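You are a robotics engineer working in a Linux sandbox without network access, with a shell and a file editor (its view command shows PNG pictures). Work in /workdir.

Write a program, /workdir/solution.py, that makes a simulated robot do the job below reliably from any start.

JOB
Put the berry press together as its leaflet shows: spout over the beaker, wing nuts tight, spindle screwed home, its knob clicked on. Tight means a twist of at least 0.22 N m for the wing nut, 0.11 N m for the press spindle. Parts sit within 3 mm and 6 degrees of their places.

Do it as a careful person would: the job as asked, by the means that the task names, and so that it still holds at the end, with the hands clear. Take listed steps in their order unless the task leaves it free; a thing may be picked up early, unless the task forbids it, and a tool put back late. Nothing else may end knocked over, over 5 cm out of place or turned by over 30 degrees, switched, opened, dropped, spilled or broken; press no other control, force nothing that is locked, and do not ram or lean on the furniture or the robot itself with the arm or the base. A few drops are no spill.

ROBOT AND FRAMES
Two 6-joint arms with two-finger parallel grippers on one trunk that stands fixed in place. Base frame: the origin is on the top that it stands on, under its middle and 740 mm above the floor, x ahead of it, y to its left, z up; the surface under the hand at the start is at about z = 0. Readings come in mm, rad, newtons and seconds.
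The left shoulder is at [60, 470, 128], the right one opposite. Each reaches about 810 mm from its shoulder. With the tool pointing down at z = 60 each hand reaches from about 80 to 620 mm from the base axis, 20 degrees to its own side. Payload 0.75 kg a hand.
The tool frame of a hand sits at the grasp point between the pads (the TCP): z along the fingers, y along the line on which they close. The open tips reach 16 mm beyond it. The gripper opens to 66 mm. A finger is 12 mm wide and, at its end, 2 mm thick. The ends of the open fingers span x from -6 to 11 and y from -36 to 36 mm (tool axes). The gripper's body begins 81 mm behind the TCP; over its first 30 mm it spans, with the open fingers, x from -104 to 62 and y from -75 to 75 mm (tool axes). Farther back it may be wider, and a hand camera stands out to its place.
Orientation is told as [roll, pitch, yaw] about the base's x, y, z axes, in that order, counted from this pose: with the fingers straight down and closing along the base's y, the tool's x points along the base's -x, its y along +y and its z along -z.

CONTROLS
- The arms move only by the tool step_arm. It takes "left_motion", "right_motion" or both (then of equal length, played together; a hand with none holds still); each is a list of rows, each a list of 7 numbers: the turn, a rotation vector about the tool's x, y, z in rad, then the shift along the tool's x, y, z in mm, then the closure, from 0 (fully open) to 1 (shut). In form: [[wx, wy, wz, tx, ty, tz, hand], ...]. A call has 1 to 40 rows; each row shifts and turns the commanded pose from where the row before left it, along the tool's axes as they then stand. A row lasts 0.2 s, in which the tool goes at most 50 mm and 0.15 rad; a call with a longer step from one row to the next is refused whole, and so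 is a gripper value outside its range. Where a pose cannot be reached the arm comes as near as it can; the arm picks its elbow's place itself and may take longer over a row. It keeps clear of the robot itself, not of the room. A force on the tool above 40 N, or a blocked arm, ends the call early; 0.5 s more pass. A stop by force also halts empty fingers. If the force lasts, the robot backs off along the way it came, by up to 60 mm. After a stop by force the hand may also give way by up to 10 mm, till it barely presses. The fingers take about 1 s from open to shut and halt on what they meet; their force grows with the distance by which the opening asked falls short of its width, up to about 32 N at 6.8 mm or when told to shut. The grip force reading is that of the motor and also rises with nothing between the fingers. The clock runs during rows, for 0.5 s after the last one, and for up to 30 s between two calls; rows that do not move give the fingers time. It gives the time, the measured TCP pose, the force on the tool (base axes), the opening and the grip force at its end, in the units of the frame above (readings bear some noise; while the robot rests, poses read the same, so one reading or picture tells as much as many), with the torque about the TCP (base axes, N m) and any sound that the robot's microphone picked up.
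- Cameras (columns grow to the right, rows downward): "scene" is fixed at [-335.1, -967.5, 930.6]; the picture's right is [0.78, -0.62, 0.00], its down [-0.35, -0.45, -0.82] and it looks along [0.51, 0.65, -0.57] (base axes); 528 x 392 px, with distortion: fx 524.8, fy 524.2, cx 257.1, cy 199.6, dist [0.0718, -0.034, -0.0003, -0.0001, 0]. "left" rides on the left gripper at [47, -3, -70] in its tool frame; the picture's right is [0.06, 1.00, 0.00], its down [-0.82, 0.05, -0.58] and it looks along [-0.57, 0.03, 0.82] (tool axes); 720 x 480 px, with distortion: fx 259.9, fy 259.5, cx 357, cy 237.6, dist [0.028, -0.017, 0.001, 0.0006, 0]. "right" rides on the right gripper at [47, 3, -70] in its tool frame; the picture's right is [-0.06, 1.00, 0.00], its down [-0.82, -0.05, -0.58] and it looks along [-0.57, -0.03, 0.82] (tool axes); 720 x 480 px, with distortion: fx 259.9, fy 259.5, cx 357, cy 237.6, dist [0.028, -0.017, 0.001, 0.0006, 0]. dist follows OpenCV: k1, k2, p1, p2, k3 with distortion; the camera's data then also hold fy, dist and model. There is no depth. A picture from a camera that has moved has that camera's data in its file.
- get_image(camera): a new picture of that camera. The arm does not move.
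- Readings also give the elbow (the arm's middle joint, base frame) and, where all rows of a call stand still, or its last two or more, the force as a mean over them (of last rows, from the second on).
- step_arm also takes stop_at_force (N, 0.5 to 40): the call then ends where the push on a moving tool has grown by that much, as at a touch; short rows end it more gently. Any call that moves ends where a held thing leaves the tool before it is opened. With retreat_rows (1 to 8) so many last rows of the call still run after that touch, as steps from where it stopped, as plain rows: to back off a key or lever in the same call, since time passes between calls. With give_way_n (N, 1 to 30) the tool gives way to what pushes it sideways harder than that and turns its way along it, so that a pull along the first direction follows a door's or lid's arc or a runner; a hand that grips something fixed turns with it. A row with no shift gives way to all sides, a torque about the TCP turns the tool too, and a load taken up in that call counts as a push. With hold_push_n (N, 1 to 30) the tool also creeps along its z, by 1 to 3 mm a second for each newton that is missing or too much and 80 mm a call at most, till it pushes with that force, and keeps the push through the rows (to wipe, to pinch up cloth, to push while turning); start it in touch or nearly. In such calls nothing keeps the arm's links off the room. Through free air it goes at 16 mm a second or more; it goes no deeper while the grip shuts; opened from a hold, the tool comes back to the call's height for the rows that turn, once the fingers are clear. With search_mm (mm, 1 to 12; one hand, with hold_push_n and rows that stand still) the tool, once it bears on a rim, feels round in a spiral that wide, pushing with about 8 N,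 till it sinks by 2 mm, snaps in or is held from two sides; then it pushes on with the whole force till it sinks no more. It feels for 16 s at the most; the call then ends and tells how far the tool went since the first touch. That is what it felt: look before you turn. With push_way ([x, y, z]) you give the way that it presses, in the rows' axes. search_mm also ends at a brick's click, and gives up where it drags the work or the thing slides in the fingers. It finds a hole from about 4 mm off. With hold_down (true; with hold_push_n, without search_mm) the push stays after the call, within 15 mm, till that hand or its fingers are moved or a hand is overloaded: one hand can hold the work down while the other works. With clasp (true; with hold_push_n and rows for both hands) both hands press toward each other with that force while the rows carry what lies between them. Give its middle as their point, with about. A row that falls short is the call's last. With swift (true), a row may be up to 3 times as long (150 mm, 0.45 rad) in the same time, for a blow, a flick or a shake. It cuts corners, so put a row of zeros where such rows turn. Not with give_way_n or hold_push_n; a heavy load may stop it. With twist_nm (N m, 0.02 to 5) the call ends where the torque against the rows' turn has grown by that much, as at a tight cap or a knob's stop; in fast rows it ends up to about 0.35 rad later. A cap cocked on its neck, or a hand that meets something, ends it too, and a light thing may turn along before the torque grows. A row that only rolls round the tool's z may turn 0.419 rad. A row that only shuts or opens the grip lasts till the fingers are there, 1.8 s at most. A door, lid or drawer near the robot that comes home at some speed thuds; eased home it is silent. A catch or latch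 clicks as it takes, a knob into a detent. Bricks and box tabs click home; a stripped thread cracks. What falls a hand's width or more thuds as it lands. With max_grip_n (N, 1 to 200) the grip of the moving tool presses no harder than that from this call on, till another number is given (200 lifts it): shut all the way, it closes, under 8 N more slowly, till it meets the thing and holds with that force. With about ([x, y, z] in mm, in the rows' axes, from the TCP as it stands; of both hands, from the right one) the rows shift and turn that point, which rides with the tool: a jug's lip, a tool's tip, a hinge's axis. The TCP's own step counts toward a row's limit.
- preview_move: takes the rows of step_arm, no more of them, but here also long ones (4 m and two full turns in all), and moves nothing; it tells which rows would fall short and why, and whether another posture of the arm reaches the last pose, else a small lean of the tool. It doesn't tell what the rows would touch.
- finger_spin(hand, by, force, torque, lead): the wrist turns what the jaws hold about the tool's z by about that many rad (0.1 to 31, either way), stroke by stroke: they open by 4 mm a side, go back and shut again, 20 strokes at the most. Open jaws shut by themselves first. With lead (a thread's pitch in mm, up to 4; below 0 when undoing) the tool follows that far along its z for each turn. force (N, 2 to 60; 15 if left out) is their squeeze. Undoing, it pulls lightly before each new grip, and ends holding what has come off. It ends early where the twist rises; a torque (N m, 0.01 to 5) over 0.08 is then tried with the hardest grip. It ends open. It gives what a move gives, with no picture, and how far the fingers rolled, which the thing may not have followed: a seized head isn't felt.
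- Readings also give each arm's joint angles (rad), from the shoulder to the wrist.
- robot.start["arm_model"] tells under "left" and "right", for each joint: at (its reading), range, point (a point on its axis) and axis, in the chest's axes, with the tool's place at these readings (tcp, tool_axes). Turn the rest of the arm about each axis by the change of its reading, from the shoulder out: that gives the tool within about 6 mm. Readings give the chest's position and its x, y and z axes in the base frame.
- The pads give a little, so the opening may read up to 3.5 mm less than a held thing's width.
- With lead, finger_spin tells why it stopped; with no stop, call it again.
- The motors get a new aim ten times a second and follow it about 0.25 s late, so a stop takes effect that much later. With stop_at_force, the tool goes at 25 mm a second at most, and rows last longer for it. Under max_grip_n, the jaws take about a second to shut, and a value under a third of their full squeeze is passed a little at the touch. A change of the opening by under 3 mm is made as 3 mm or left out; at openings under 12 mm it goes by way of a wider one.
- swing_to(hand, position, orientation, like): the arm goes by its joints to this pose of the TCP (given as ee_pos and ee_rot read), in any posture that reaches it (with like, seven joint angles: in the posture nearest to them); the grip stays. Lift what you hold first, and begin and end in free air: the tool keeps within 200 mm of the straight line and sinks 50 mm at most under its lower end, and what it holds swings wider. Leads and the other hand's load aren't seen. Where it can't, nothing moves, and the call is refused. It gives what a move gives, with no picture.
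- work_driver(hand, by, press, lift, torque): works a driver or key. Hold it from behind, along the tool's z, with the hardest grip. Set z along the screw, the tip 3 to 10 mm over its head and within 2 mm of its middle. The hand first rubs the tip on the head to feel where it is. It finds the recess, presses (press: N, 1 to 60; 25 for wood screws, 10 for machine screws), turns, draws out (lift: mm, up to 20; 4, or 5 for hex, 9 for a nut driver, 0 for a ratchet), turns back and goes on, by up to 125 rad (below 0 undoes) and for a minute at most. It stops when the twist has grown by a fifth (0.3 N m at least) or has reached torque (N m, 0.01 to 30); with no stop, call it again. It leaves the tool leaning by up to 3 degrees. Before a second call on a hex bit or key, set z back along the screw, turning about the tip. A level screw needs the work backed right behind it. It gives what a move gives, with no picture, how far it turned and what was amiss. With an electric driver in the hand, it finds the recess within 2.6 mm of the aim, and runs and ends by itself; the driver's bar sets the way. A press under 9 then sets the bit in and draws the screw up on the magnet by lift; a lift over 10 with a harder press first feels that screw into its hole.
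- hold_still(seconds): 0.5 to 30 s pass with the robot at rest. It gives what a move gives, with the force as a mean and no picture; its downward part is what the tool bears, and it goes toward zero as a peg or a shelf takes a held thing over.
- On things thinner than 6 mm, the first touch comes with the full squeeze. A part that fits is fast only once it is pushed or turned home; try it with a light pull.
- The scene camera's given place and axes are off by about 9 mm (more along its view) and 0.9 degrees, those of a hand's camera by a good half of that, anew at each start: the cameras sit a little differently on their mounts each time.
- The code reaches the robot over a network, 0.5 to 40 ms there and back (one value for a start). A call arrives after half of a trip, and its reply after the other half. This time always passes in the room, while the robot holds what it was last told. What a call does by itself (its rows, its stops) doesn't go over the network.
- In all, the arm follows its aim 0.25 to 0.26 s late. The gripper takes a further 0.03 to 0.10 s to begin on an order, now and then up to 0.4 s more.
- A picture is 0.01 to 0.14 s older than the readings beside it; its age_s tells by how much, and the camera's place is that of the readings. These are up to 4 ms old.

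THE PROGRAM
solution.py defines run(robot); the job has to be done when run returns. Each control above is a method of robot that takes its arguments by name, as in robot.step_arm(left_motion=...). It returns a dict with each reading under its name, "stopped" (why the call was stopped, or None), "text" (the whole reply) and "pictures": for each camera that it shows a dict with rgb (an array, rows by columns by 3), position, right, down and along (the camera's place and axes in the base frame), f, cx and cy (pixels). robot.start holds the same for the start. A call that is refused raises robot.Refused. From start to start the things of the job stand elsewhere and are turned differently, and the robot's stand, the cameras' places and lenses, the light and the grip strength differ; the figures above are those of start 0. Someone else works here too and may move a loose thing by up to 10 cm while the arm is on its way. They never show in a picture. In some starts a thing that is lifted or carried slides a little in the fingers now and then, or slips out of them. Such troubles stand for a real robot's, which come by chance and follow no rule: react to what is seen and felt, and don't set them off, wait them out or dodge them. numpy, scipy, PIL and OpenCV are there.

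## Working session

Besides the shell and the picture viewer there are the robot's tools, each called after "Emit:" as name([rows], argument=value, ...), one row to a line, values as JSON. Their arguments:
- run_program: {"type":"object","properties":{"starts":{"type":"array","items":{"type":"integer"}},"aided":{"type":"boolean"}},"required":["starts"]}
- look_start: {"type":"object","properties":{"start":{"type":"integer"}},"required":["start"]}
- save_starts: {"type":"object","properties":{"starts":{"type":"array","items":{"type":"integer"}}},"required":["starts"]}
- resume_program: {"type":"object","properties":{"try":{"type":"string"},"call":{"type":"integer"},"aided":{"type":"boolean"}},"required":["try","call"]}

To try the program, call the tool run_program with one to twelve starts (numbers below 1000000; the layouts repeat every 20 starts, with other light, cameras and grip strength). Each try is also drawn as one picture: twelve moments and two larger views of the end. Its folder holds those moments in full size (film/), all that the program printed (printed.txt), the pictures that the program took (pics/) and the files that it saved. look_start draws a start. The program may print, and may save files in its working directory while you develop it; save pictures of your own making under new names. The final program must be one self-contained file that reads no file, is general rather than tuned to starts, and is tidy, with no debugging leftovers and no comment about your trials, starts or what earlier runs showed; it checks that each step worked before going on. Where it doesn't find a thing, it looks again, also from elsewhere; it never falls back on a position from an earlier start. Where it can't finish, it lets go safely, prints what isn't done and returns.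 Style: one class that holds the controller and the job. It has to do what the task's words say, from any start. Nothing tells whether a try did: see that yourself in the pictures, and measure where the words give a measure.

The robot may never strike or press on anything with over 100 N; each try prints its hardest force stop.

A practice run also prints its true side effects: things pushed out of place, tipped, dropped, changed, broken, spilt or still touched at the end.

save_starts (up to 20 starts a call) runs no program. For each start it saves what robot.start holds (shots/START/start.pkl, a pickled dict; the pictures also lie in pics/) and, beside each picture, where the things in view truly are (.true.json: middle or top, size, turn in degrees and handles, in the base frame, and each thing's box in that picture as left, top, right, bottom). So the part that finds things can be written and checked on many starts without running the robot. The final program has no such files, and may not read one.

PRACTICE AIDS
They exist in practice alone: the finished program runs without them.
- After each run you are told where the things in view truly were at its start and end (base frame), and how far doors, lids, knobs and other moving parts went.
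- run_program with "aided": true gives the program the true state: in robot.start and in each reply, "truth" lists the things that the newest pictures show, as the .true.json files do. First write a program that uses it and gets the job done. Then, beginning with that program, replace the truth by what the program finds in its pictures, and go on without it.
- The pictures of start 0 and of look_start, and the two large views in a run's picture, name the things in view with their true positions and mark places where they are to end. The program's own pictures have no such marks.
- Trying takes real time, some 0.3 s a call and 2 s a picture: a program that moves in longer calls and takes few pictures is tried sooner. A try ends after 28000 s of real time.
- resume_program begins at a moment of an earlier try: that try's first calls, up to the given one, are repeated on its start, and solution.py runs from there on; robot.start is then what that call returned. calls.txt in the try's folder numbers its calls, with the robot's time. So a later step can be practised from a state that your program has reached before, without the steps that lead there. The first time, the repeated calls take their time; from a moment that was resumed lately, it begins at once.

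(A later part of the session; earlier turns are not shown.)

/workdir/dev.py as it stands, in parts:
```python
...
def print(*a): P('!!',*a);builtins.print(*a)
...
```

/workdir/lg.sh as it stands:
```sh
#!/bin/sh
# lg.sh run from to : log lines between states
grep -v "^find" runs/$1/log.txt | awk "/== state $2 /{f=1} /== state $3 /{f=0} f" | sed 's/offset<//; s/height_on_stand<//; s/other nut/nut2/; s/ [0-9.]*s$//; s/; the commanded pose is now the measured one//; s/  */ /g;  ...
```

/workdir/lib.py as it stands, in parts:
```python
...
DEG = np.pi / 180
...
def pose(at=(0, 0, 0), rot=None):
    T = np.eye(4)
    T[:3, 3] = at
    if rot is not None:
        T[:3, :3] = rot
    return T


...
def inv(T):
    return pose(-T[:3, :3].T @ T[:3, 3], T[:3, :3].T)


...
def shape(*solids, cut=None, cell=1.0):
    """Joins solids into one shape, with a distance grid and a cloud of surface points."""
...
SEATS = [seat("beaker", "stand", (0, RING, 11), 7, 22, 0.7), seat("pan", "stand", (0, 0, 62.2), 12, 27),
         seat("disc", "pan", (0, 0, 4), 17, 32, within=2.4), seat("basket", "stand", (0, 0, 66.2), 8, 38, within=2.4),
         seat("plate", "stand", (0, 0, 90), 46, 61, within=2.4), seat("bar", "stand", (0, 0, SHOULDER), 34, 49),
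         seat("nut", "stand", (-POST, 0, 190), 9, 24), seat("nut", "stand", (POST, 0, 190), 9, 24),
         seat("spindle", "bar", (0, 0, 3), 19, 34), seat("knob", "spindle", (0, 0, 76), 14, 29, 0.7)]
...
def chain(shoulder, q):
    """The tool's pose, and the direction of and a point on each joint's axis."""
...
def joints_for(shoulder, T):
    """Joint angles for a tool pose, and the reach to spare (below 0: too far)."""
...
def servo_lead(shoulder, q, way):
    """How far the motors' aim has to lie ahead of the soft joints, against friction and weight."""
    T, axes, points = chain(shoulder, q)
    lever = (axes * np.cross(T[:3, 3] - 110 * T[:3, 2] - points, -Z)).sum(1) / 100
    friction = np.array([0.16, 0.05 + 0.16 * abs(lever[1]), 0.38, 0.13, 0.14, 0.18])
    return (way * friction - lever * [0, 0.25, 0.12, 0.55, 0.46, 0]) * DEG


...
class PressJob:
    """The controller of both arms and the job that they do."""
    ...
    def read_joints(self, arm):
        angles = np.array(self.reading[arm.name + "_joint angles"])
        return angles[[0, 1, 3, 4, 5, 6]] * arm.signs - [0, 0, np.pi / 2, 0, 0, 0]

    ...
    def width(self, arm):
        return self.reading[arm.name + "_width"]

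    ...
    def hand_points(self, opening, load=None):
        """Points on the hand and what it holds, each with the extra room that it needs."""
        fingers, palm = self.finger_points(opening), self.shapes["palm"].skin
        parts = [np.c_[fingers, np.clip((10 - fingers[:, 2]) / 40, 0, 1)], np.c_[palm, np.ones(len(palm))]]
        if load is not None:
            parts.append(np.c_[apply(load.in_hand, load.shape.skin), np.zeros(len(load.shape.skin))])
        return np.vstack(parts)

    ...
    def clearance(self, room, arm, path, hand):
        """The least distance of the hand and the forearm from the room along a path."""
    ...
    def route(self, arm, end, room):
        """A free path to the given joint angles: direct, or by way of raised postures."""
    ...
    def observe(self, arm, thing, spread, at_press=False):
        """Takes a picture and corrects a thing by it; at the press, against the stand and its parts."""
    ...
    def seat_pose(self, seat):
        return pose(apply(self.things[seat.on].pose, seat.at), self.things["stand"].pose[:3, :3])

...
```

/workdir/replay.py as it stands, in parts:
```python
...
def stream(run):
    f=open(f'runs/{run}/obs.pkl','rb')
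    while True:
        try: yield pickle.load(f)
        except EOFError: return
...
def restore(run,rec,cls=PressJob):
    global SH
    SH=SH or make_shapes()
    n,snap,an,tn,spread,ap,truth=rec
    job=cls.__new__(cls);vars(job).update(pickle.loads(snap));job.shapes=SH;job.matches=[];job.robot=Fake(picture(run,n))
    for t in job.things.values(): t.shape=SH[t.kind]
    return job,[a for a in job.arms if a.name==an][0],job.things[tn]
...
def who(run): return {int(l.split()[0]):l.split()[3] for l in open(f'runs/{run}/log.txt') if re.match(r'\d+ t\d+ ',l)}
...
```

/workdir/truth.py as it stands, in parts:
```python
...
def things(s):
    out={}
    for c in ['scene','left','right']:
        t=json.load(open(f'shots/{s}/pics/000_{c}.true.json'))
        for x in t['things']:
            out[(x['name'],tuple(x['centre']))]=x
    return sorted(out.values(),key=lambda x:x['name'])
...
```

```bash
cd /workdir && cat > t40.py <<'E'
from replay import *
run='024_start25'
rec=[r for r in stream(run) if r[0]==182][0]
job,arm,th=restore(run,rec)
job.observe(arm,th,rec[4],rec[5])
seat=SEATS[5];rot=(inv(job.seat_pose(seat))@arm.plan.end)[:3,:3]
T=job.seat_pose(seat)@pose([0,0,seat.lift],rot)@inv(th.in_hand)
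room=job.room([th]);path=job.route(arm,joints_for(arm.shoulder,T)[0],room)
print(arm.goal/DEG, arm.offsets/DEG, job.things['stand'].pose[:3,3])
hand=job.hand_points(job.width(arm),th)
for q in [arm.goal]+path:
    T,_,J=chain(arm.shoulder,q);print(q/DEG,T[:3,3],'el',J[2],'wr',J[3],round(joints_for(arm.shoulder,T)[1]),round(job.clearance(room,arm,[q],hand)), 'read spare',joints_for(arm.shoulder,chain(arm.shoulder,q-arm.offsets)[0])[1].round())
E
python3 t40.py; python3 - <<'E'
import cv2
im=cv2.imread('/workdir/runs/024_start25/film/10_381s.png');print(im.shape)
h,w=im.shape[:2];cv2.imwrite('/workdir/v/a.png',cv2.resize(im[int(.15*h):int(.8*h),int(.2*w):int(.7*w)],None,fx=3.5,fy=3.5,interpolation=cv2.INTER_CUBIC))
E
```

```text
[-63.5  57.2 -57.5 -14.4  63.7  29.7] [ 0.8  0.2 -0.1 -1.5  0.5 -0.3] [364.6  80.7   8.3]
[-63.5  57.2 -57.5 -14.4  63.7  29.7] [ 320.9 -152.9   69.2] el [186.9 215.5 240.6] wr [320.9 -52.9 242.3] 10 19 read spare 11.0
[-63.5  56.2 -57.2 -14.4  64.3  29.6] [ 320.2 -151.1   77. ] el [186.2 217.3 245.3] wr [320.2 -51.1 250.1] 11 22 read spare 11.0
[-63.4  53.6 -56.2 -14.2  65.9  29.2] [ 317.9 -145.5   98.8] el [183.9 222.6 258.3] wr [318.  -45.4 271.9] 12 28 read spare 12.0
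[-63.3  49.7 -54.7 -14.1  68.3  28.7] [ 314.  -136.   129.8] el [180.  231.1 276.6] wr [314.2 -35.9 302.8] 13 30 read spare 13.0
[-63.2  45.4 -53.1 -13.9  70.9  28.1] [ 308.9 -123.6  163.3] el [175.1 241.9 296.1] wr [309.1 -23.5 336.3] 15 38 read spare 15.0
[-63.1  41.6 -51.7 -13.7  73.3  27.6] [ 303.5 -110.9  192.5] el [170.1 252.6 312.9] wr [303.6 -10.8 365.6] 17 42 read spare 17.0
[-63.1  38.9 -50.7 -13.6  75.   27.2] [ 299.3 -101.2  212.2] el [166.3 260.6 324. ] wr [299.3  -1.2 385.3] 18 42 read spare 18.0
[-63.1  38.  -50.4 -13.5  75.5  27.1] [297.8 -97.6 219.2] el [164.9 263.6 327.9] wr [297.7   2.4 392.3] 19 42 read spare 19.0
[-62.6  37.5 -50.4 -13.7  76.1  27.3] [300.1 -94.  223.1] el [165.7 265.7 329.6] wr [300.1   5.9 396.3] 19 42 read spare 19.0
[-61.4  36.3 -50.4 -14.2  77.7  28. ] [306.8 -83.4 234.7] el [167.8 272.  334.7] wr [306.9  16.4 407.9] 18 42 read spare 19.0
[-59.5  34.3 -50.4 -14.9  80.1  29. ] [316.3 -66.1 252.6] el [170.6 282.  342.4] wr [316.6  33.6 425.9] 18 40 read spare 19.0
[-57.1  31.7 -50.5 -15.9  83.3  30.3] [326.9 -43.  275.1] el [173.1 295.1 352. ] wr [327.4  56.6 448.5] 18 42 read spare 19.0
[-54.3  28.8 -50.5 -17.1  87.   31.9] [336.5 -15.6 300.1] el [174.6 310.3 362.3] wr [337.2  84.  473.4] 18 42 read spare 19.0
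[-51.4  25.7 -50.5 -18.3  90.8  33.5] [343.6  14.  325. ] el [174.6 326.3 372.5] wr [344.4 113.5 498.5] 18 42 read spare 18.0
[-48.6  22.8 -50.6 -19.4  94.4  35. ] [347.6  43.1 348. ] el [173.  341.6 381.6] wr [348.3 142.4 521.5] 18 42 read spare 18.0
[-46.2  20.2 -50.6 -20.4  97.6  36.4] [348.9  69.  367.2] el [170.4 354.9 389. ] wr [349.4 168.1 540.8] 18 42 read spare 18.0
[-44.3  18.2 -50.6 -21.2 100.1  37.4] [348.4  89.2 381.6] el [167.5 365.  394.4] wr [348.7 188.2 555.3] 18 42 read spare 18.0
[-43.1  16.9 -50.6 -21.7 101.7  38.1] [347.4 102.1 390.4] el [165.4 371.4 397.7] wr [347.5 200.9 564.2] 18 42 read spare 18.0
[-42.7  16.5 -50.7 -21.8 102.2  38.3] [346.9 106.5 393.4] el [164.6 373.5 398.7] wr [347.  205.2 567.2] 18 42 read spare 18.0
[-42.7  16.3 -48.8 -21.8 100.7  38.9] [349.  103.6 387. ] el [163.7 374.2 399.3] wr [349.5 202.6 560.7] 21 42 read spare 21.0
[-42.8  15.6 -43.7 -21.9  96.5  40.5] [354.3  96.4 368.5] el [161.4 376.1 400.9] wr [355.7 196.1 541.8] 28 42 read spare 28.0
[-42.9  14.7 -36.2 -22.   90.3  42.8] [360.2  88.3 340. ] el [158.  378.8 403. ] wr [362.3 188.6 512.9] 41 42 read spare 42.0
[-43.1  13.7 -27.9 -22.1  83.5  45.4] [364.5  82.9 306.2] el [154.2 381.9 405.4] wr [366.5 183.3 479. ] 59 42 read spare 59.0
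[-43.2  12.8 -20.5 -22.2  77.4  47.7] [366.1  81.4 274.2] el [150.7 384.8 407.4] wr [367.4 181.2 447.4] 77 42 read spare 77.0
[-43.3  12.2 -15.3 -22.2  73.1  49.3] [365.9  82.2 251.6] el [148.3 386.8 408.7] wr [366.3 181.3 425.2] 91 22 read spare 91.0
[-43.3  11.9 -13.5 -22.3  71.6  49.9] [365.5  82.9 243.4] el [147.5 387.5 409.2] wr [365.6 181.7 417.2] 96 15 read spare 96.0
(400, 640, 3)
```

View /workdir/v/a.png

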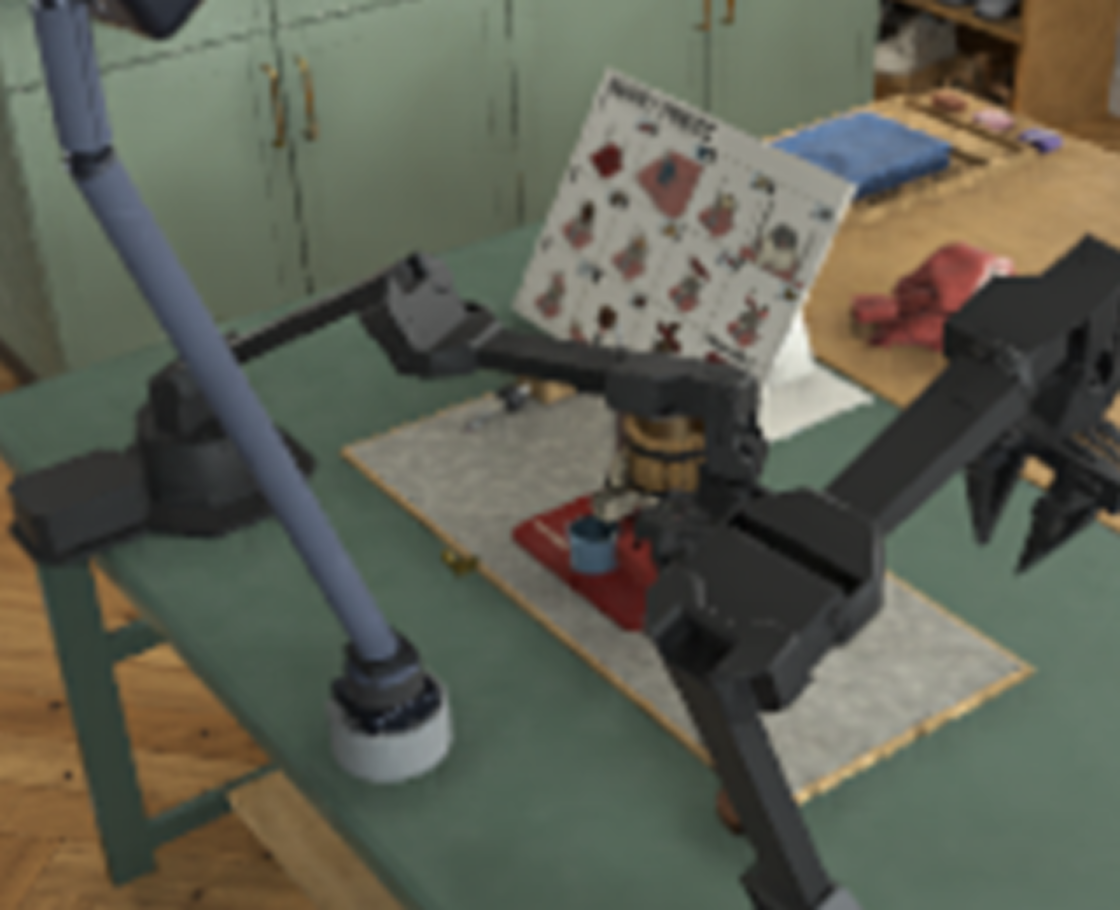

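```bash
cd /workdir && sh lg.sh 024_start24 6 7 150 | awk '/roll/{n++; if(n>8 && n%6) next} {print}' | cut -c1-150
```

```text
== state 6 nut call 211 real 534
plan right cost 3.11 w 40 pick lean 30 place lean 60 halfway True
214 t426 r take nut2 sc 0.64/93 w55.7 at [261.2 -314.7 17. ] tilt 93.1 err [2.2 0.3 -0. ] tilt 90
216 t428 r take nut2 sc 0.65/107 w55.7 at [261.4 -315.1 17.6] tilt 92.8 err [2.4 -0.1 0.6] tilt 90
220 t434 r take nut2 sc 0.66/108 w38.7 at [261.6 -314.2 56.7] tilt 92.9 err [2.6 -0.2 -0.3] tilt 90 slid 1.1mm 1.6deg
223 t447 r set_down nut2 sc 0.65/97 w38.7 at [292.6 189.4 60.5] tilt 0.3 err [0.6 -0.6 -0.5] tilt 2 slid 0.4mm 2.5deg
225 t449 r set_down nut2 sc 0.62/113 w38.7 at [292.2 190.5 30.2] tilt 1.4 err [1.2 -0.5 1.2] tilt 3 slid 0.4mm 2.8deg
229 t454 r set_down nut2 sc 0.63/95 w55.7 at [293.6 190.6 20.1] tilt 2.8 err [1.6 -1.4 0.1] tilt 0
plan left cost 0.28 w 16.4 pick lean 11 place lean 10 halfway False
234 t484 l take nut2 sc 0.52/94 w32.2 at [293.7 191.9 21.1] tilt 0.7 err [1.7 -0.1 1.1] tilt 0
236 t486 l take nut2 sc 0.48/126 w32.2 at [294.1 191.8 21.7] tilt 1.8 err [2.1 -0.2 1.7] tilt 0
 # 239 ['stopped in row 7 (left hand): the held thing left the tool']
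!! The nut needs another try: the left arm was stopped: stopped in row 7 (left hand): the held thing left the tool
plan left cost 1.10 w 16.4 pick lean 16 place lean 15 halfway False
254 t545 l take nut2 sc 0.52/86 w32.0 at [293.2 191.1 20.9] tilt 0.8 err [2.2 0.1 0.9] tilt 0
256 t547 l take nut2 sc 0.45/139 w32.0 at [293.7 191.5 19.5] tilt 1.2 err [2.7 0.5 -0.5] tilt 0
260 t553 l take nut2 sc 0.49/155 w15.5 at [289.3 188.1 59.8] tilt 1.5 err [2.3 -0.9 0.8] tilt 0 slid 1.3mm 2.1deg
 # 261 ['stopped in row 9 (left hand): the held thing left the tool']
!! The nut needs another try: the left arm was stopped: stopped in row 9 (left hand): the held thing left the tool
plan left cost 0.52 w 16.4 pick lean 9 place lean 10 halfway False
275 t616 l take nut2 sc 0.50/97 w32.0 at [273.8 296.7 19.9] tilt 1.0 err [0.8 -0.3 -0.1] tilt 0
277 t618 l take nut2 sc 0.47/142 w32.0 at [273.7 297. 20.2] tilt 1.4 err [0.7 -0. 0.2] tilt 0
281 t624 l take nut2 sc 0.51/153 w15.5 at [275. 296.2 60.7] tilt 1.8 err [-0. 0.2 0.7] tilt 1 slid 1.4mm 1.2deg
283 t629 l put nut2 sc 0.51/154 w15.5 off [1. 0.8 24.4] tilt 0.6 yaw 179 | st 0.59/210 err [0.1 -0.6 2. ] tilt 1 slid 1.8mm 1.0deg
285 t631 l aims nut2 sc 0.53/154 w15.5 off [-0.8 -0.2 13.9] tilt 0.2 yaw 180 | st 0.58/212 err [-0.6 -0.6 1.5] tilt 2 slid 1.9mm 0.9deg
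287 t634 l enters nut2 sc 0.53/146 w15.5 off [-0.3 0. 1.3] tilt 2.0 yaw -180 | st 0.57/217 err [-0.5 -0.4 1.9] tilt 0 slid 1.5mm 2.8deg
289 t636 l put nut2 sc 0.51/148 w15.5 off [-0.1 0.1 2. ] tilt 0.4 yaw -180 | st 0.59/211 err [-0. -0.3 1.6] tilt 2 slid 1.8mm 2.9deg
292 t640 l sits nut2 sc 0.56/97 w26.6 off [-1.3 0. 0.5] tilt 1.3 yaw -180 | st 0.59/211 err [-0.9 -0.3 1.2] tilt 0
293 t640 l sits nut2 sc 0.55/97 w26.6 off [-1.2 0. 0.1] tilt 0.0 yaw -180 | st 0.57/212 err [-1. -0.4 0.7] tilt 0
296 t646 l tighten_nut nut2 sc 0.54/119 w53.4 off [-1. 0.2 1. ] tilt 0.2 yaw 180 | st 0.68/155 err [-0.9 -0.3 1.7] tilt 0
 roll 0 -117->134/135 w 23.0 tw 0.06 err [-1.2 -0.5 -0.9]
 roll 0 -77->134/135 w 23.8 tw 0.03 err [-1.4 -0.2 -1.7]
 roll 0 -76->134/135 w 23.8 tw 0.08 err [-2.1 0.1 0.4]
 roll 0 -76->135/135 w 24.3 tw 0.05 err [-2.3 0.2 1.9]
307 t687 l tighten_nut nut2 sc 0.55/133 w54.4 off [-1.1 0.1 -1.5] tilt 0.4 yaw -44 | st 0.50/119 err [-0.9 -0.2 1.1] tilt 0
 roll 0 -73->134/135 w 24.3 tw 0.05 err [-1.2 -0.2 -0.5]
 roll 0 -77->135/135 w 23.8 tw 0.05 err [-1.2 0.6 -1.6]
 roll 0 -77->135/135 w 24.5 tw 0.05 err [-1.1 0.6 -0.1]
 roll 0 -76->134/135 w 23.7 tw 0.07 err [-1.6 0.6 3. ]
318 t725 l tighten_nut nut2 sc 0.50/135 w53.8 off [-0.9 0.3 -4.6] tilt 0.4 yaw -44 | st 0.47/129 err [-0.7 0. -0. ] tilt 0
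 roll 0 -76->134/135 w 23.4 tw 0.07 err [-3.2 -1.5 1.7]
331 t769 l tighten_nut nut2 sc 0.46/138 w54.2 off [-0.6 0.4 -7.2] tilt 0.4 yaw -50 | st 0.48/134 err [-0.5 0.1 0.4] tilt 0
 # 334 ['stopped in row 6 (left hand): the torque grew by the amount asked']
 roll 0 -15->-12/-8 w 24.0 tw 0.49 err [0.1 -0.2 3.3]
342 t784 l tighten_nut nut2 sc 0.50/130 w54.1 off [-0.3 0.3 -7.3] tilt 0.2 yaw 104 | st 0.50/278 err [-0.2 0. 0.3] tilt 0
```

```bash
cd /workdir && sh lg.sh 024_start24 7 X 150 | cut -c1-150
```

```text
== state 7 nut call 343 real 1007
plan right cost 7.26 w 11 pick lean 9 place lean 10 halfway True
347 t811 r take nut sc 0.67/78 w26.7 at [185.2 -257.8 9.1] tilt 91.9 err [2.2 -0.8 0.1] tilt 90
349 t813 r take nut sc 0.66/104 w26.7 at [185. -257.7 9.3] tilt 91.8 err [2. -0.7 0.3] tilt 90
353 t819 r take nut sc 0.58/70 w10.6 at [185.2 -257.6 48.8] tilt 89.5 err [2.2 -0.6 0.8] tilt 91 slid 0.9mm 2.4deg
355 t825 r set_down nut sc 0.65/65 w10.6 at [455. -261.3 54.4] tilt 88.2 err [3. -0.3 0.4] tilt 91 slid 0.9mm 4.4deg
357 t827 r set_down nut sc 0.62/80 w10.6 at [455.4 -258. 27.3] tilt 89.2 err [2.4 0. 0.3] tilt 93 slid 1.3mm 5.0deg
361 t832 r set_down nut sc 0.66/70 w26.6 at [454.6 -257.5 15.7] tilt 89.9 err [2.6 0.5 -1.3] tilt 90
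plan right cost 3.08 w 40 pick lean 45 place lean 45 halfway True
364 t846 r take nut sc 0.65/100 w55.7 at [452.7 -256.1 17.4] tilt 90.8 err [0.7 1.9 0.4] tilt 90
366 t848 r take nut sc 0.64/120 w55.7 at [453.9 -257.4 18.3] tilt 90.4 err [1.9 0.6 1.3] tilt 90
370 t854 r take nut sc 0.66/123 w38.7 at [453.5 -257.6 55.9] tilt 90.8 err [2.5 -0.6 0.9] tilt 90 slid 1.0mm 0.6deg
372 t864 r set_down nut sc 0.64/122 w38.7 at [235.5 -242.7 55.6] tilt 0.9 err [2.5 -0.7 0.6] tilt 0 slid 0.7mm 0.8deg
374 t866 r set_down nut sc 0.63/122 w38.7 at [234.8 -240.2 27.9] tilt 0.3 err [2.8 -0.2 -0.1] tilt 0 slid 0.8mm 0.5deg
378 t871 r set_down nut sc 0.62/102 w55.7 at [236.7 -238.1 17.9] tilt 0.9 err [3.7 -1.1 -2.1] tilt 0
plan right cost 0.36 w 16.4 pick lean 5 place lean 5 halfway False
381 t880 r take nut sc 0.64/89 w32.6 at [235.5 -237.4 19.7] tilt 1.6 err [2.5 -0.4 -0.3] tilt 0
383 t882 r take nut sc 0.61/103 w32.6 at [235.8 -237.6 20.6] tilt 1.0 err [2.8 -0.6 0.6] tilt 0
388 t890 r take nut sc 0.67/96 w15.5 at [236.2 -239.2 61. ] tilt 0.6 err [2.2 -1.2 -0. ] tilt 0 slid 1.4mm 0.9deg
390 t895 r put nut sc 0.60/97 w15.5 off [3.6 2. 19.6] tilt 0.2 yaw 150 | st 0.65/338 err [-0.2 -0.4 0.9] tilt 1 slid 1.4mm 1.2deg
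392 t897 r aims nut sc 0.62/97 w15.5 off [-0.8 0.2 11.9] tilt 0.3 yaw 150 | st 0.64/334 err [0.3 -0.2 0.3] tilt 1 slid 1.4mm 1.2deg
394 t900 r enters nut sc 0.59/97 w15.5 off [-1.5 -1. 9.4] tilt 1.0 yaw 150 | st 0.63/337 err [-0.3 -0.4 0.8] tilt 2 slid 1.4mm 1.1deg
396 t905 r enters nut sc 0.60/96 w15.5 off [-0.8 -1.6 9.4] tilt 0.5 yaw 150 | st 0.65/339 err [0.4 -0.8 0.8] tilt 1 slid 1.5mm 0.7deg
398 t907 r put nut sc 0.60/96 w15.5 off [0. -0.2 16.7] tilt 0.2 yaw 150 | st 0.64/338 err [0.1 -0.5 0. ] tilt 1 slid 1.5mm 0.9deg
400 t909 r aims nut sc 0.59/96 w15.5 off [0.2 -0.6 12.2] tilt 0.5 yaw 150 | st 0.64/337 err [0.3 -0.7 0.6] tilt 1 slid 1.5mm 0.9deg
402 t912 r enters nut sc 0.61/92 w15.5 off [-0.4 0.1 3.1] tilt 0.7 yaw 150 | st 0.63/356 err [0.7 -0.2 0.4] tilt 1 slid 1.4mm 1.0deg
404 t914 r put nut sc 0.58/92 w15.5 off [0.2 -0.1 0.4] tilt 0.7 yaw 150 | st 0.63/358 err [0.3 -0.1 0.7] tilt 0 slid 1.2mm 1.4deg
407 t918 r sits nut sc 0.63/81 w26.6 off [0.8 -0.1 0.8] tilt 1.1 yaw 149 | st 0.64/340 err [0.7 -0.2 1.2] tilt 0
408 t918 r sits nut sc 0.62/81 w26.6 off [0.2 0.2 0.1] tilt 0.0 yaw 149 | st 0.65/336 err [0.3 0.1 0.5] tilt 0
411 t925 r tighten_nut nut sc 0.60/105 w53.4 off [0.3 0.2 0.3] tilt 0.1 yaw 150 | st 0.59/298 err [0.3 0.1 0.6] tilt 0
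 roll 0 16->134/135 w 23.5 tw 0.06 err [2.5 -2.2 -0.4]
 roll 0 -77->134/135 w 23.8 tw 0.02 err [2. -1.4 1.7]
 roll 0 -76->134/135 w 24.3 tw 0.08 err [1.8 -1.6 1.1]
 roll 0 -77->134/135 w 23.7 tw 0.08 err [2.8 -2. 1.1]
423 t967 r tighten_nut nut sc 0.60/120 w53.6 off [0.5 -0.2 -2. ] tilt 0.3 yaw 47 | st 0.65/316 err [0.4 -0.4 0.4] tilt 0
 roll 0 -61->134/135 w 23.4 tw 0.04 err [1. -1.7 1.9]
 roll 0 -77->134/135 w 23.7 tw 0.03 err [0.1 -1.3 3.4]
 roll 0 -77->134/135 w 23.4 tw 0.04 err [0.7 -0.6 3. ]
 roll 0 -77->134/135 w 23.8 tw 0.02 err [1.3 -1.3 1.6]
434 t1006 r tighten_nut nut sc 0.58/116 w53.8 off [0.4 -0.2 -4.3] tilt 0.4 yaw 55 | st 0.64/314 err [0.4 -0.4 0.1] tilt 0
 roll 0 -69->134/135 w 23.2 tw 0.05 err [-0.6 -1. 2.4]
 roll 0 -77->134/135 w 24.3 tw 0.05 err [1.4 -1.3 2.1]
 roll 0 -77->134/135 w 24.3 tw 0.06 err [0.8 -1.4 -0.2]
 roll 0 -77->134/135 w 23.8 tw 0.02 err [1.8 -1.7 2.4]
445 t1045 r tighten_nut nut sc 0.58/113 w53.8 off [0.4 -0.2 -6.7] tilt 0.4 yaw 54 | st 0.63/318 err [0.4 -0.5 0.8] tilt 0
 # 448 ['stopped in row 11 (right hand): the torque grew by the amount asked']
 roll 1 -68->45/135 w 22.7 tw -0.02 err [-0.7 -0.8 4.1]
 roll 0 45->49/49 w 22.9 tw 0.02 err [-1. -0.3 6.2]
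 roll 0 49->53/53 w 22.9 tw 0.02 err [0.1 0.1 5.6]
 roll 0 53->57/57 w 23.0 tw 0.04 err [0.1 -1.4 7.1]
 roll 0 57->61/61 w 22.9 tw -0.02 err [0.9 -1.9 8.9]
 roll 0 61->65/65 w 22.9 tw 0.03 err [1.3 -2.2 8.9]
 roll 0 65->69/69 w 22.9 tw 0.02 err [2.8 -3.3 7.9]
 roll 0 69->73/73 w 22.9 tw 0.03 err [3.6 -4. 7.9]
 roll 0 73->77/77 w 22.9 tw 0.05 err [3.9 -4.3 7.9]
 roll 0 77->81/81 w 22.9 tw 0.08 err [4.9 -4.6 7.9]
 roll 0 81->85/85 w 22.6 tw 0.06 err [5. -5.1 7.3]
 roll 0 85->89/89 w 22.4 tw 0.10 err [6. -6. 7.3]
462 t1069 r tighten_nut nut sc 0.61/100 w54.4 off [0.3 -0.3 -8.4] tilt 0.1 yaw 139 | st 0.60/316 err [0.3 -0.6 -1. ] tilt 0
 # 468 ['stopped in row 5 (right hand): the torque grew by the amount asked']
 roll 1 27->52/135 w 23.7 tw 0.00 err [0.7 -0.6 0. ]
 roll 0 52->56/56 w 23.7 tw 0.01 err [0.7 -0.6 0. ]
 roll 0 56->60/60 w 23.7 tw 0.00 err [1.8 -0.8 0. ]
 roll 0 60->64/64 w 24.0 tw 0.20 err [0.5 -0. 0.6]
 roll 0 64->64/68 w 24.0 tw 0.65 err [0.5 -0. 0.6]
475 t1098 r tighten_nut nut sc 0.52/122 w54.1 off [0.1 0.3 -6.5] tilt 0.4 yaw 129 | st 0.58/316 err [0.1 0.1 0.9] tilt 0
== state 8 spindle call 476 real 1437
plan left cost 2.85 w 11.2 pick lean 17 place lean 80 halfway False
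480 t1113 l take spindle sc 0.43/167 w27.0 at [378.4 280.6 22.4] tilt 81.5 err [1.4 0.6 1.4] tilt 80
482 t1116 l take spindle sc 0.43/205 w27.0 at [378.8 280.3 23.1] tilt 81.2 err [1.8 0.3 2.1] tilt 80
487 t1122 l take spindle sc 0.46/114 w10.6 at [379.2 280.6 64.1] tilt 88.7 err [1.2 0.6 2.1] tilt 88 slid 2.0mm 7.7deg
489 t1132 l put spindle sc 0.45/115 w10.6 off [-0.5 3.4 34.4] tilt 0.4 yaw 151 | st 0.00/0 err [0.3 -0.4 0.8] tilt 1 slid 1.8mm 7.4deg
491 t1133 l aims spindle sc 0.48/114 w10.6 off [-0.7 0.7 23.6] tilt 0.2 yaw 151 | st 0.40/17 err [0.1 -0.5 1.1] tilt 0 slid 1.9mm 7.9deg
493 t1135 l enters spindle sc 0.48/85 w10.6 off [-1.3 0. 11.5] tilt 0.6 yaw 150 | st 0.43/41 err [0.3 0.1 1.2] tilt 0 slid 1.8mm 8.1deg
495 t1138 l put spindle sc 0.44/59 w10.7 off [1.6 -4.3 -1.5] tilt 4.5 yaw 150 | st 0.42/37 err [-0.8 -1.3 1. ] tilt 0 slid 2.1mm 11.8deg
498 t1142 l sits spindle sc 0.50/120 w21.8 off [0.6 0.7 -0.4] tilt 0.8 yaw 147 | st 0.53/31 err [0.1 1.4 2.2] tilt 0
499 t1142 l sits spindle sc 0.51/116 w21.8 off [0.7 1.4 -0.5] tilt 0.0 yaw 145 | st 0.55/31 err [0.2 1.5 2.2] tilt 0
503 t1159 r screw_spindle spindle sc 0.59/125 w44.0 off [1. 0.2 -1.6] tilt 0.2 yaw 145 | st 0.63/220 err [0.4 0.4 1.2] tilt 0
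 roll 0 -63->62/63 w 30.4 tw 0.06 err [0.3 -0.1 -0.3]
 roll 0 -63->62/63 w 30.1 tw 0.05 err [0.2 0.4 -3.9]
 roll 0 -63->62/63 w 30.6 tw 0.09 err [-0. 0.2 -1.3]
512 t1187 r screw_spindle spindle sc 0.59/148 w44.5 off [0.9 -0. -4.6] tilt 0.2 yaw 145 | st 0.66/195 err [0.1 0.3 1.4] tilt 0
 roll 0 -63->62/63 w 31.2 tw 0.12 err [-0.9 -0.3 2. ]
 roll 0 -63->62/63 w 31.0 tw 0.08 err [1.3 -1.1 2.8]
 roll 0 -63->62/63 w 31.0 tw 0.09 err [0.2 -0.7 1.8]
521 t1214 r screw_spindle spindle sc 0.58/140 w44.0 off [0.7 -0.1 -7.8] tilt 0.2 yaw 145 | st 0.65/191 err [-0.1 0.2 1.3] tilt 0
 roll 0 -63->63/63 w 31.4 tw 0.07 err [-0.8 -0.1 2.7]
 roll 0 -63->62/63 w 31.2 tw 0.10 err [0.4 -0.4 1. ]
 roll 0 -63->63/63 w 31.0 tw 0.06 err [0.3 -0.5 3.3]
530 t1241 r screw_spindle spindle sc 0.58/142 w44.0 off [0.7 -0.2 -10.8] tilt 0.2 yaw 145 | st 0.65/191 err [-0.3 0.1 1.4] tilt 0
 roll 0 -63->63/63 w 30.9 tw 0.08 err [0.2 -0.1 0.3]
 roll 0 -63->62/63 w 31.4 tw 0.12 err [-0. -0.5 1.1]
 # 537 ['stopped in row 12 (right hand): the torque grew by the amount asked']
 roll 1 -63->34/63 w 29.9 tw 0.09 err [0. 0. 0.]
540 t1266 r screw_spindle spindle sc 0.54/139 w43.8 off [0.7 0. -13.4] tilt 0.4 yaw 145 | st 0.65/114 err [-0.3 0.3 0.7] tilt 0
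 roll 0 -22->-19/-19 w 29.0 tw 0.16 err [0. 1.6 -2.6]
 roll 0 -19->-16/-15 w 28.6 tw 0.20 err [0.4 1.2 -1.5]
 roll 0 -16->-12/-11 w 28.6 tw 0.24 err [0.2 1.7 -1.8]
549 t1277 r screw_spindle spindle sc 0.50/148 w43.7 off [0.7 0. -13. ] tilt 0.4 yaw 145 | st 0.66/84 err [-0.3 0.3 0.9] tilt 0
== state 9 knob call 550 real 1705
plan right cost 0.40 w 56 pick lean 9 place lean 25 halfway False
553 t1289 r take knob sc 0.56/157 w65.8 at [187.3 -368.2 19.6] tilt 19.4 err [3.3 -1.2 0.6] tilt 17
555 t1291 r take knob sc 0.56/205 w65.8 at [186.8 -368.7 19.1] tilt 18.9 err [2.8 -1.7 0.1] tilt 17
561 t1299 r take knob sc 0.57/196 w55.2 at [187.8 -370.8 59.8] tilt 23.3 err [1.8 -1.8 0.8] tilt 17 slid 1.0mm 6.3deg
564 t1310 r put knob sc 0.63/165 w55.2 off [-0.1 -1. 30.5] tilt 6.4 yaw -109 | st 0.63/70 err [1.8 0. 2.8] tilt 7 slid 0.7mm 10.6deg
566 t1312 r aims knob sc 0.62/170 w55.2 off [-1.2 1.4 14.7] tilt 0.9 yaw -104 | st 0.63/92 err [0.3 -0.4 2.1] tilt 3 slid 0.7mm 9.7deg
568 t1314 r aims knob sc 0.62/166 w55.2 off [1.2 0.6 18.8] tilt 0.3 yaw -105 | st 0.65/90 err [0.8 -0. 1.2] tilt 2 slid 0.7mm 9.9deg
570 t1316 r aims knob sc 0.62/168 w55.2 off [0.7 -0.1 21.2] tilt 0.5 yaw -105 | st 0.67/83 err [0.4 0.1 1.6] tilt 3 slid 0.7mm 9.8deg
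572 t1319 r enters knob sc 0.62/174 w55.2 off [-0.2 -0.9 13. ] tilt 0.5 yaw -104 | st 0.64/87 err [0.4 -0.5 1.3] tilt 2 slid 0.7mm 9.2deg
574 t1324 r enters knob sc 0.63/166 w54.7 off [1.1 -1.4 6.4] tilt 8.9 yaw -99 | st 0.63/95 err [1.2 -0.3 1.6] tilt 8 slid 0.9mm 8.9deg
576 t1328 r put knob sc 0.65/177 w54.7 off [0.1 -0.5 1.7] tilt 1.5 yaw -106 | st 0.59/106 err [1. -1.1 1.1] tilt 1 slid 0.9mm 9.0deg
579 t1332 r sits knob sc 0.62/143 w65.8 off [1.1 -0.9 1.4] tilt 3.7 yaw -106 | st 0.61/167 err [0. -0.6 1.8] tilt 0
580 t1332 r sits knob sc 0.57/144 w65.8 off [0.4 -0.6 0.6] tilt 0.0 yaw -106 | st 0.61/168 err [0. -0.3 0.9] tilt 0
583 t1344 r click_knob knob sc 0.62/144 w65.8 off [0.6 -0.7 0.7] tilt 0.2 yaw -106 | st 0.65/94 err [0.2 -0.3 1. ] tilt 0
 # 588 ['heard: snap']
real 1813
```

```bash
cd /workdir && sed -n '235,241p;255,263p' runs/024_start24/replies.txt | cut -c1-200; cat mont.py | head -20; python3 - <<'E'
import cv2,numpy as np
ims=[cv2.imread(f'/workdir/runs/024_start24/o{n:04d}.jpg')[130:370,240:480] for n in (236,256,260,277,281,388)]
ims=[cv2.resize(i,None,fx=2,fy=2,interpolation=cv2.INTER_CUBIC) for i in ims]
cv2.imwrite('/workdir/v/a.png',np.vstack([np.hstack(ims[:3]),np.hstack(ims[3:])]))
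E
```

```text
235 step_arm {'left_motion': 6} 486.0 [291.2, 194.1, 39.5] [0.004, -0.176, -0.796] F [-0.2, -0.2, 2.6] T [0.04, 0.15, 0.05] w 32.2 0.0 []
236 get_image {'camera': 'left'} None None None F None T None w None None 
237 step_arm {'left_motion': 5} 487.7 [292.7, 192.2, 28.3] [0.007, -0.147, -0.795] F [-3.6, 3.5, 0.9] T [-0.02, -0.01, 0.0] w 32.2 0.2 []
238 step_arm {'left_motion': 4, 'max_grip_n': 25} 489.6 [293.0, 191.7, 28.7] [0.007, -0.145, -0.795] F [-2.7, 3.1, 0.7] T [-0.07, -0.07, 0.02] w 15.5 20.8 []
239 step_arm {'left_motion': 8} 491.9 [292.8, 191.7, 69.7] [0.009, -0.147, -0.794] F [1.1, -0.6, 0.5] T [0.14, 0.12, 0.01] w 0.0 22.0 ['stopped in row 7 (left hand): the held thing left the tool; the 
240 swing_to {'hand': 'left'} 492.6 [292.7, 191.8, 70.6] [0.009, -0.141, -0.794] F [-2.5, 2.7, -1.6] T [-0.1, -0.13, 0.0] w 0.0 22.0 []
241 step_arm {'left_motion': 2, 'max_grip_n': 200} 493.9 [292.8, 191.6, 70.9] [0.009, -0.141, -0.793] F [-0.4, 1.0, -1.2] T [0.0, 0.01, 0.01] w 25.9 0.0 []
255 step_arm {'left_motion': 6} 546.9 [299.3, 185.1, 38.9] [0.012, 0.244, -0.81] F [0.6, 0.4, 2.8] T [0.1, 0.14, -0.01] w 32.0 0.0 []
256 get_image {'camera': 'left'} None None None F None T None w None None 
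257 step_arm {'left_motion': 6} 548.9 [297.0, 187.6, 24.7] [0.023, 0.248, -0.803] F [2.2, -1.3, 4.7] T [0.0, 0.2, 0.0] w 32.0 0.0 []
258 step_arm {'left_motion': 4, 'max_grip_n': 25} 550.9 [294.0, 184.8, 24.7] [0.025, 0.246, -0.814] F [0.4, -2.4, 6.2] T [0.11, 0.09, 0.02] w 15.5 20.5 []
259 step_arm {'left_motion': 8} 553.0 [292.9, 184.8, 63.5] [0.024, 0.25, -0.813] F [0.2, 0.1, -2.9] T [-0.11, -0.09, -0.01] w 15.5 20.9 []
260 get_image {'camera': 'left'} None None None F None T None w None None 
261 step_arm {'left_motion': 40} 556.9 [287.3, 295.1, 81.4] [-0.335, 0.691, -1.033] F [-1.8, 2.2, 0.5] T [-0.03, -0.16, -0.03] w 0.0 7.1 ['stopped in row 9 (left hand): the held thing left the tool; t
262 swing_to {'hand': 'left'} 557.6 [287.1, 295.2, 80.9] [-0.337, 0.693, -1.033] F [0.7, 0.9, -1.6] T [-0.05, -0.15, -0.02] w 0.0 7.1 []
263 step_arm {'left_motion': 2, 'max_grip_n': 200} 559.0 [287.1, 295.2, 81.0] [-0.335, 0.695, -1.032] F [1.6, -1.1, -0.4] T [-0.05, -0.05, -0.01] w 25.9 0.0 []
import cv2,sys,numpy as np
def mont(files,out,cols=2,rot=True,scale=1.0):
    L=[]
    for f in files:
        i=cv2.imread(f) if isinstance(f,str) else f
        if rot and i.shape[1]==720: i=i[::-1,::-1].copy()
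        if scale!=1: i=cv2.resize(i,None,fx=scale,fy=scale,interpolation=cv2.INTER_AREA if scale<1 else cv2.INTER_CUBIC)
        if isinstance(f,str): cv2.putText(i,f.split('/')[-1][:-4],(3,14),0,.5,(0,255,255),1)
        L.append(i)
    h=max(i.shape[0] for i in L); w=max(i.shape[1] for i in L)
    L=[cv2.copyMakeBorder(i,0,h-i.shape[0],0,w-i.shape[1],0) for i in L]
    while len(L)%cols: L.append(np.zeros_like(L[0]))
    cv2.imwrite(out,np.vstack([np.hstack(L[r:r+cols]) for r in range(0,len(L),cols)]))
if __name__=='__main__':
    mont(sys.argv[4:],sys.argv[1],int(sys.argv[2]),True,float(sys.argv[3]))
```

View /workdir/v/a.png

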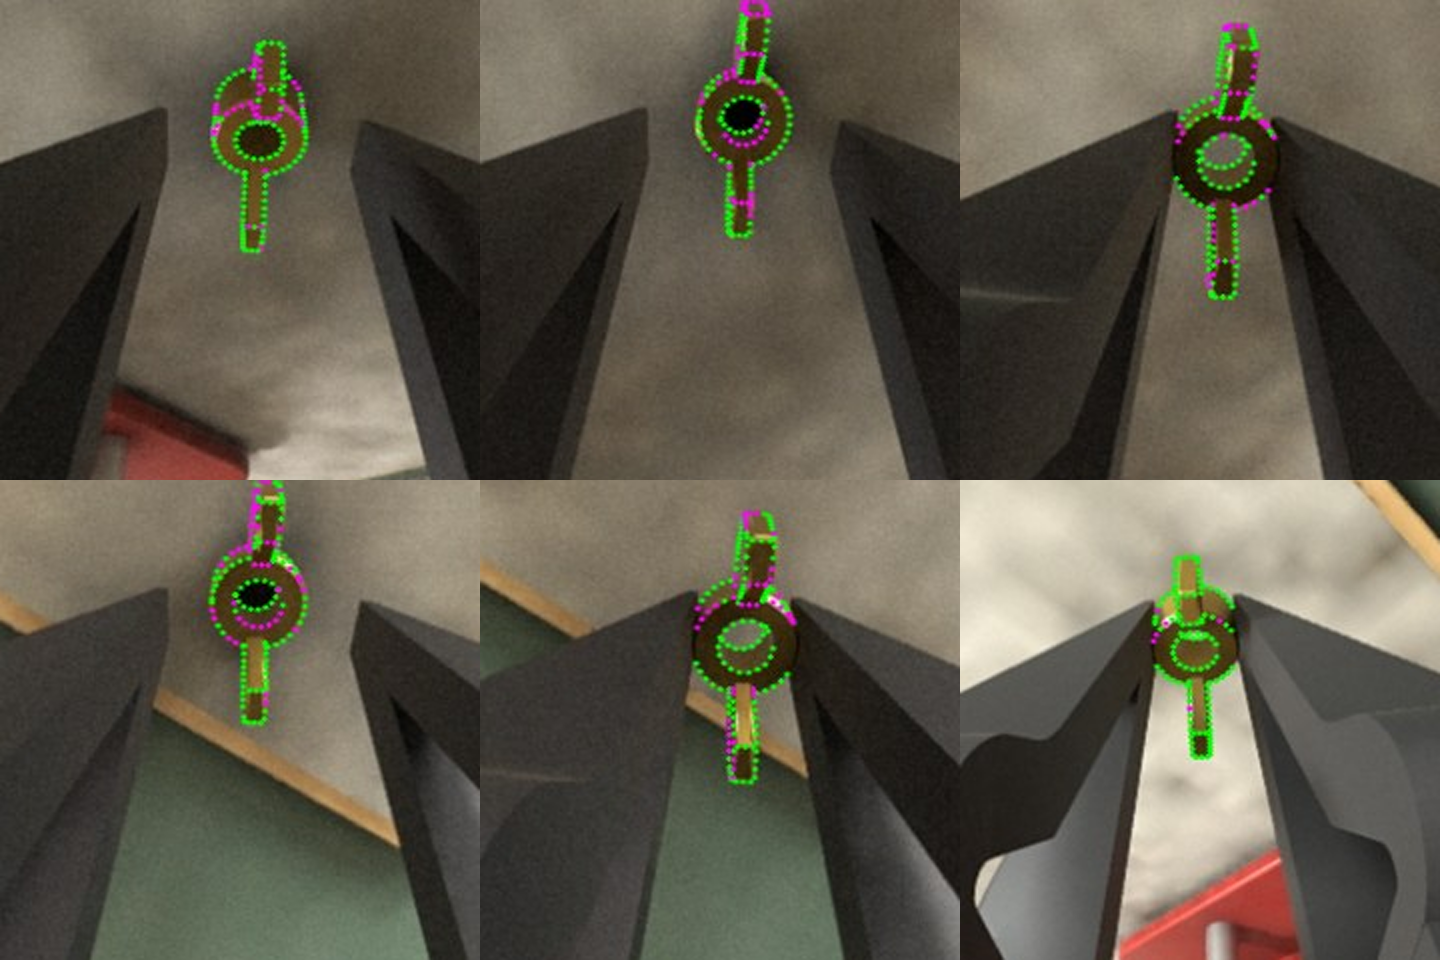

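```bash
cd /workdir && cat > t41.py <<'E'
from replay import *
np.set_printoptions(precision=2,suppress=True,linewidth=220)
for run in sys.argv[1:]:
    W=who(run);D={'left':[],'right':[]}
    for rec in stream(run):
        d=pickle.loads(rec[1]);job=PressJob.__new__(PressJob);vars(job).update(d)
        arm=[a for a in job.arms if a.name==rec[2]][0];w=W.get(rec[0],'')
        if not w.startswith(('aims','offset<aims','take','set_down','offset<put')): continue
        qc=joints_for(arm.shoulder,arm.aim)[0];q=job.read_joints(arm)
        e=(q-qc+servo_lead(arm.shoulder,q,np.zeros(6)))/DEG;fr=(servo_lead(arm.shoulder,q,np.ones(6))-servo_lead(arm.shoulder,q,np.zeros(6)))/DEG
        if 'aims' in w: D[arm.name].append((e,arm.way.copy(),fr))
        if run.endswith('24') and 108<rec[0]<122: print(rec[0],w,'e',e,'way',arm.way,'fr',fr,'lead',arm.lead/DEG,'q',q/DEG)
    for a,L in D.items():
        if len(L)<4: continue
        e,w,fr=map(np.array,zip(*L));out=[]
        for j in range(6):
            m=abs(w[:,j])==1;c=np.linalg.lstsq(np.c_[np.ones(m.sum()),-w[m,j]],e[m,j],rcond=None)[0];r=e[m,j]-c[0]+c[1]*w[m,j]
            out.append(f'j{j+1} n{m.sum()} off {c[0]:.2f} fr {c[1]:.2f}/{fr[:,j].mean():.2f} sd {r.std():.2f}')
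        print(run,a,' | '.join(out))
E
python3 t41.py 024_start24 024_start25; sed -n '/^def best_fit/,/^def /p' src/e_vision.py
```

```text
110 offset<put e [ 0.16 -1.13  1.22 -0.16 -0.74 -0.02] way [-1.  1. -1.  1.  1.  1.] fr [0.16 0.95 0.38 0.13 0.14 0.18] lead [ 0.    0.14 -0.67  0.03  0.48 -0.13] q [-58.33  42.23 -46.11   0.57  84.22   6.02]
112 offset<aims e [ 0.35  0.7   0.53 -0.19 -0.32  0.58] way [-1.   -0.74  1.    1.   -1.   -1.  ] fr [0.16 0.95 0.38 0.13 0.14 0.18] lead [-0.12  0.14 -0.81  0.06  0.47 -0.3 ] q [-58.33  42.28 -43.99   0.92  82.62   4.3 ]
114 offset<aims e [-0.17  0.81  0.34  0.26  0.02  0.02] way [ 1.   -1.   -1.   -1.   -0.92  1.  ] fr [0.16 0.95 0.38 0.13 0.14 0.18] lead [-0.04  0.14 -0.3  -0.05  0.47 -0.24] q [-58.21  42.11 -45.02  -0.    82.91  11.  ]
116 offset<aims e [-0.11 -0.83  0.64  0.13 -0.33 -0.44] way [ 1.    1.   -0.09 -1.    1.    1.  ] fr [0.16 0.95 0.38 0.13 0.14 0.18] lead [-0.05 -0.02 -0.3  -0.01  0.31  0.06] q [-57.7   42.8  -44.68  -1.32  83.59  17.88]
118 offset<aims e [ 0.36  1.25  0.13 -0.4   0.29  0.43] way [-1.   -1.    0.12  1.   -1.   -1.  ] fr [0.16 0.95 0.38 0.13 0.14 0.18] lead [-0.14 -0.19 -0.3   0.16  0.04 -0.13] q [-57.7   42.63 -44.79  -1.32  83.48  16.39]
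120 offset<aims e [ 0.27  0.52  0.89 -0.25 -0.5   0.28] way [-1. -1.  1.  1. -1. -1.] fr [0.16 0.94 0.38 0.13 0.14 0.18] lead [-0.12  0.18 -0.88  0.14  0.4  -0.11] q [-58.21  41.6  -43.48  -0.    82.1   10.43]
024_start24 left j1 n11 off 0.07 fr 0.23/0.16 sd 0.08 | j2 n11 off -0.04 fr 0.88/0.91 sd 0.20 | j3 n10 off 0.46 fr 0.26/0.38 sd 0.38 | j4 n11 off -0.02 fr 0.18/0.13 sd 0.10 | j5 n12 off -0.21 fr 0.16/0.14 sd 0.20 | j6 n13 off 0.02 fr 0.30/0.18 sd 0.18
024_start24 right j1 n12 off -0.10 fr 0.16/0.16 sd 0.14 | j2 n13 off -0.13 fr 0.91/0.85 sd 0.31 | j3 n12 off 0.54 fr 0.40/0.38 sd 0.56 | j4 n11 off 0.01 fr 0.14/0.13 sd 0.13 | j5 n13 off -0.28 fr 0.10/0.14 sd 0.44 | j6 n13 off -0.15 fr 0.27/0.18 sd 0.22
024_start25 left j1 n17 off -0.57 fr 0.69/0.16 sd 1.20 | j2 n16 off 0.10 fr 0.86/0.77 sd 0.20 | j3 n18 off 0.30 fr 0.50/0.38 sd 0.28 | j4 n16 off 0.20 fr 0.43/0.13 sd 0.42 | j5 n15 off 0.25 fr 0.16/0.14 sd 0.13 | j6 n18 off -1.16 fr 0.83/0.18 sd 1.38
024_start25 right j1 n4 off -0.03 fr 0.17/0.16 sd 0.06 | j2 n4 off 0.60 fr 0.60/0.97 sd 0.40 | j3 n4 off -0.29 fr 0.29/0.38 sd 0.76 | j4 n4 off -0.02 fr 0.27/0.13 sd 0.08 | j5 n4 off 0.11 fr 0.11/0.14 sd 0.68 | j6 n4 off 0.06 fr 0.26/0.18 sd 0.09
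def best_fit(view, edges, motions, spread, starts):
    """How much of each motion brings edge samples, given in the base frame, best onto the picture's
    edges. Fits from many starts, since parallel edges are easily taken for one another."""
    random, near, best = np.random.default_rng(0), edges.local.mean(0), None
    for k in range(starts):
        x = random.normal(0, spread) * (k > 0) if k < 0.7 * starts else best.x + random.normal(0, spread / 2)
        for sigma in (5, 2.5, 1.2):
            edges.pixels = project(view, apply(twisted(pose(), motions @ x, near), edges.local))[0]
            find_edges(view, edges, int(2 * sigma + 2))
            for _ in range(2):
                H, g, agreement = edge_equations(view, edges, twisted(pose(), motions @ x, near), sigma)
                x = x + np.linalg.solve(motions.T @ H @ motions + np.diag(spread ** -2.0), motions.T @ g - x / spread ** 2)
        rating = edges.weight @ agreement / (edges.weight.sum() + 20) - 0.004 * np.sum((x / spread) ** 2) - 0.01 * (k > 0)
        if best is None or rating > best.rating:
            best = Record(rating=rating, x=x)
    return best.x


def edge_field(contrast):
```

```bash
cd /workdir && grep -h -B6 -A3 "left the tool" runs/022_start2/log.txt | cut -c1-170 | head -30; grep -h -B2 "left the tool" runs/022_start2/replies.txt | cut -c1-220; grep -c "left the tool" runs/*/replies.txt | grep -v ":0"; grep -h "heard" runs/*/replies.txt | sed 's/.*heard/heard/' | cut -c1-40 | sort | uniq -c; grep -h "^find nut" runs/022_start2/log.txt runs/024_start24/log.txt
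```

```text
runs/010_start0/replies.txt:1
runs/011_start0/replies.txt:1
runs/022_start1/replies.txt:1
runs/024_start24/replies.txt:2
      5 heard: snap']
      1 heard: thud']
find nut 0.67 15s (array([ 275. , -242.2,   18.5]), 89)
find nut 0.63 4s (array([ 93.6, -10.1,   9.6]), 89)
find nut 0.67 0s (array([96.3, -7. ,  6.5]), 100)
find nut 0.66 0s (array([95.3, -3. ,  5.3]), 89)
find nut 0.59 0s (array([96.3, -1.5,  2.8]), 96)
find nut 0.60 0s (array([96.2, -0.6,  1.7]), 95)
find nut 0.57 0s (array([96.5, -0.8,  1. ]), 95)
find nut 0.60 0s (array([95.8, -1.7,  1.3]), 89)
find nut 0.62 9s (array([ 185.4, -257. ,    8.9]), 92)
```

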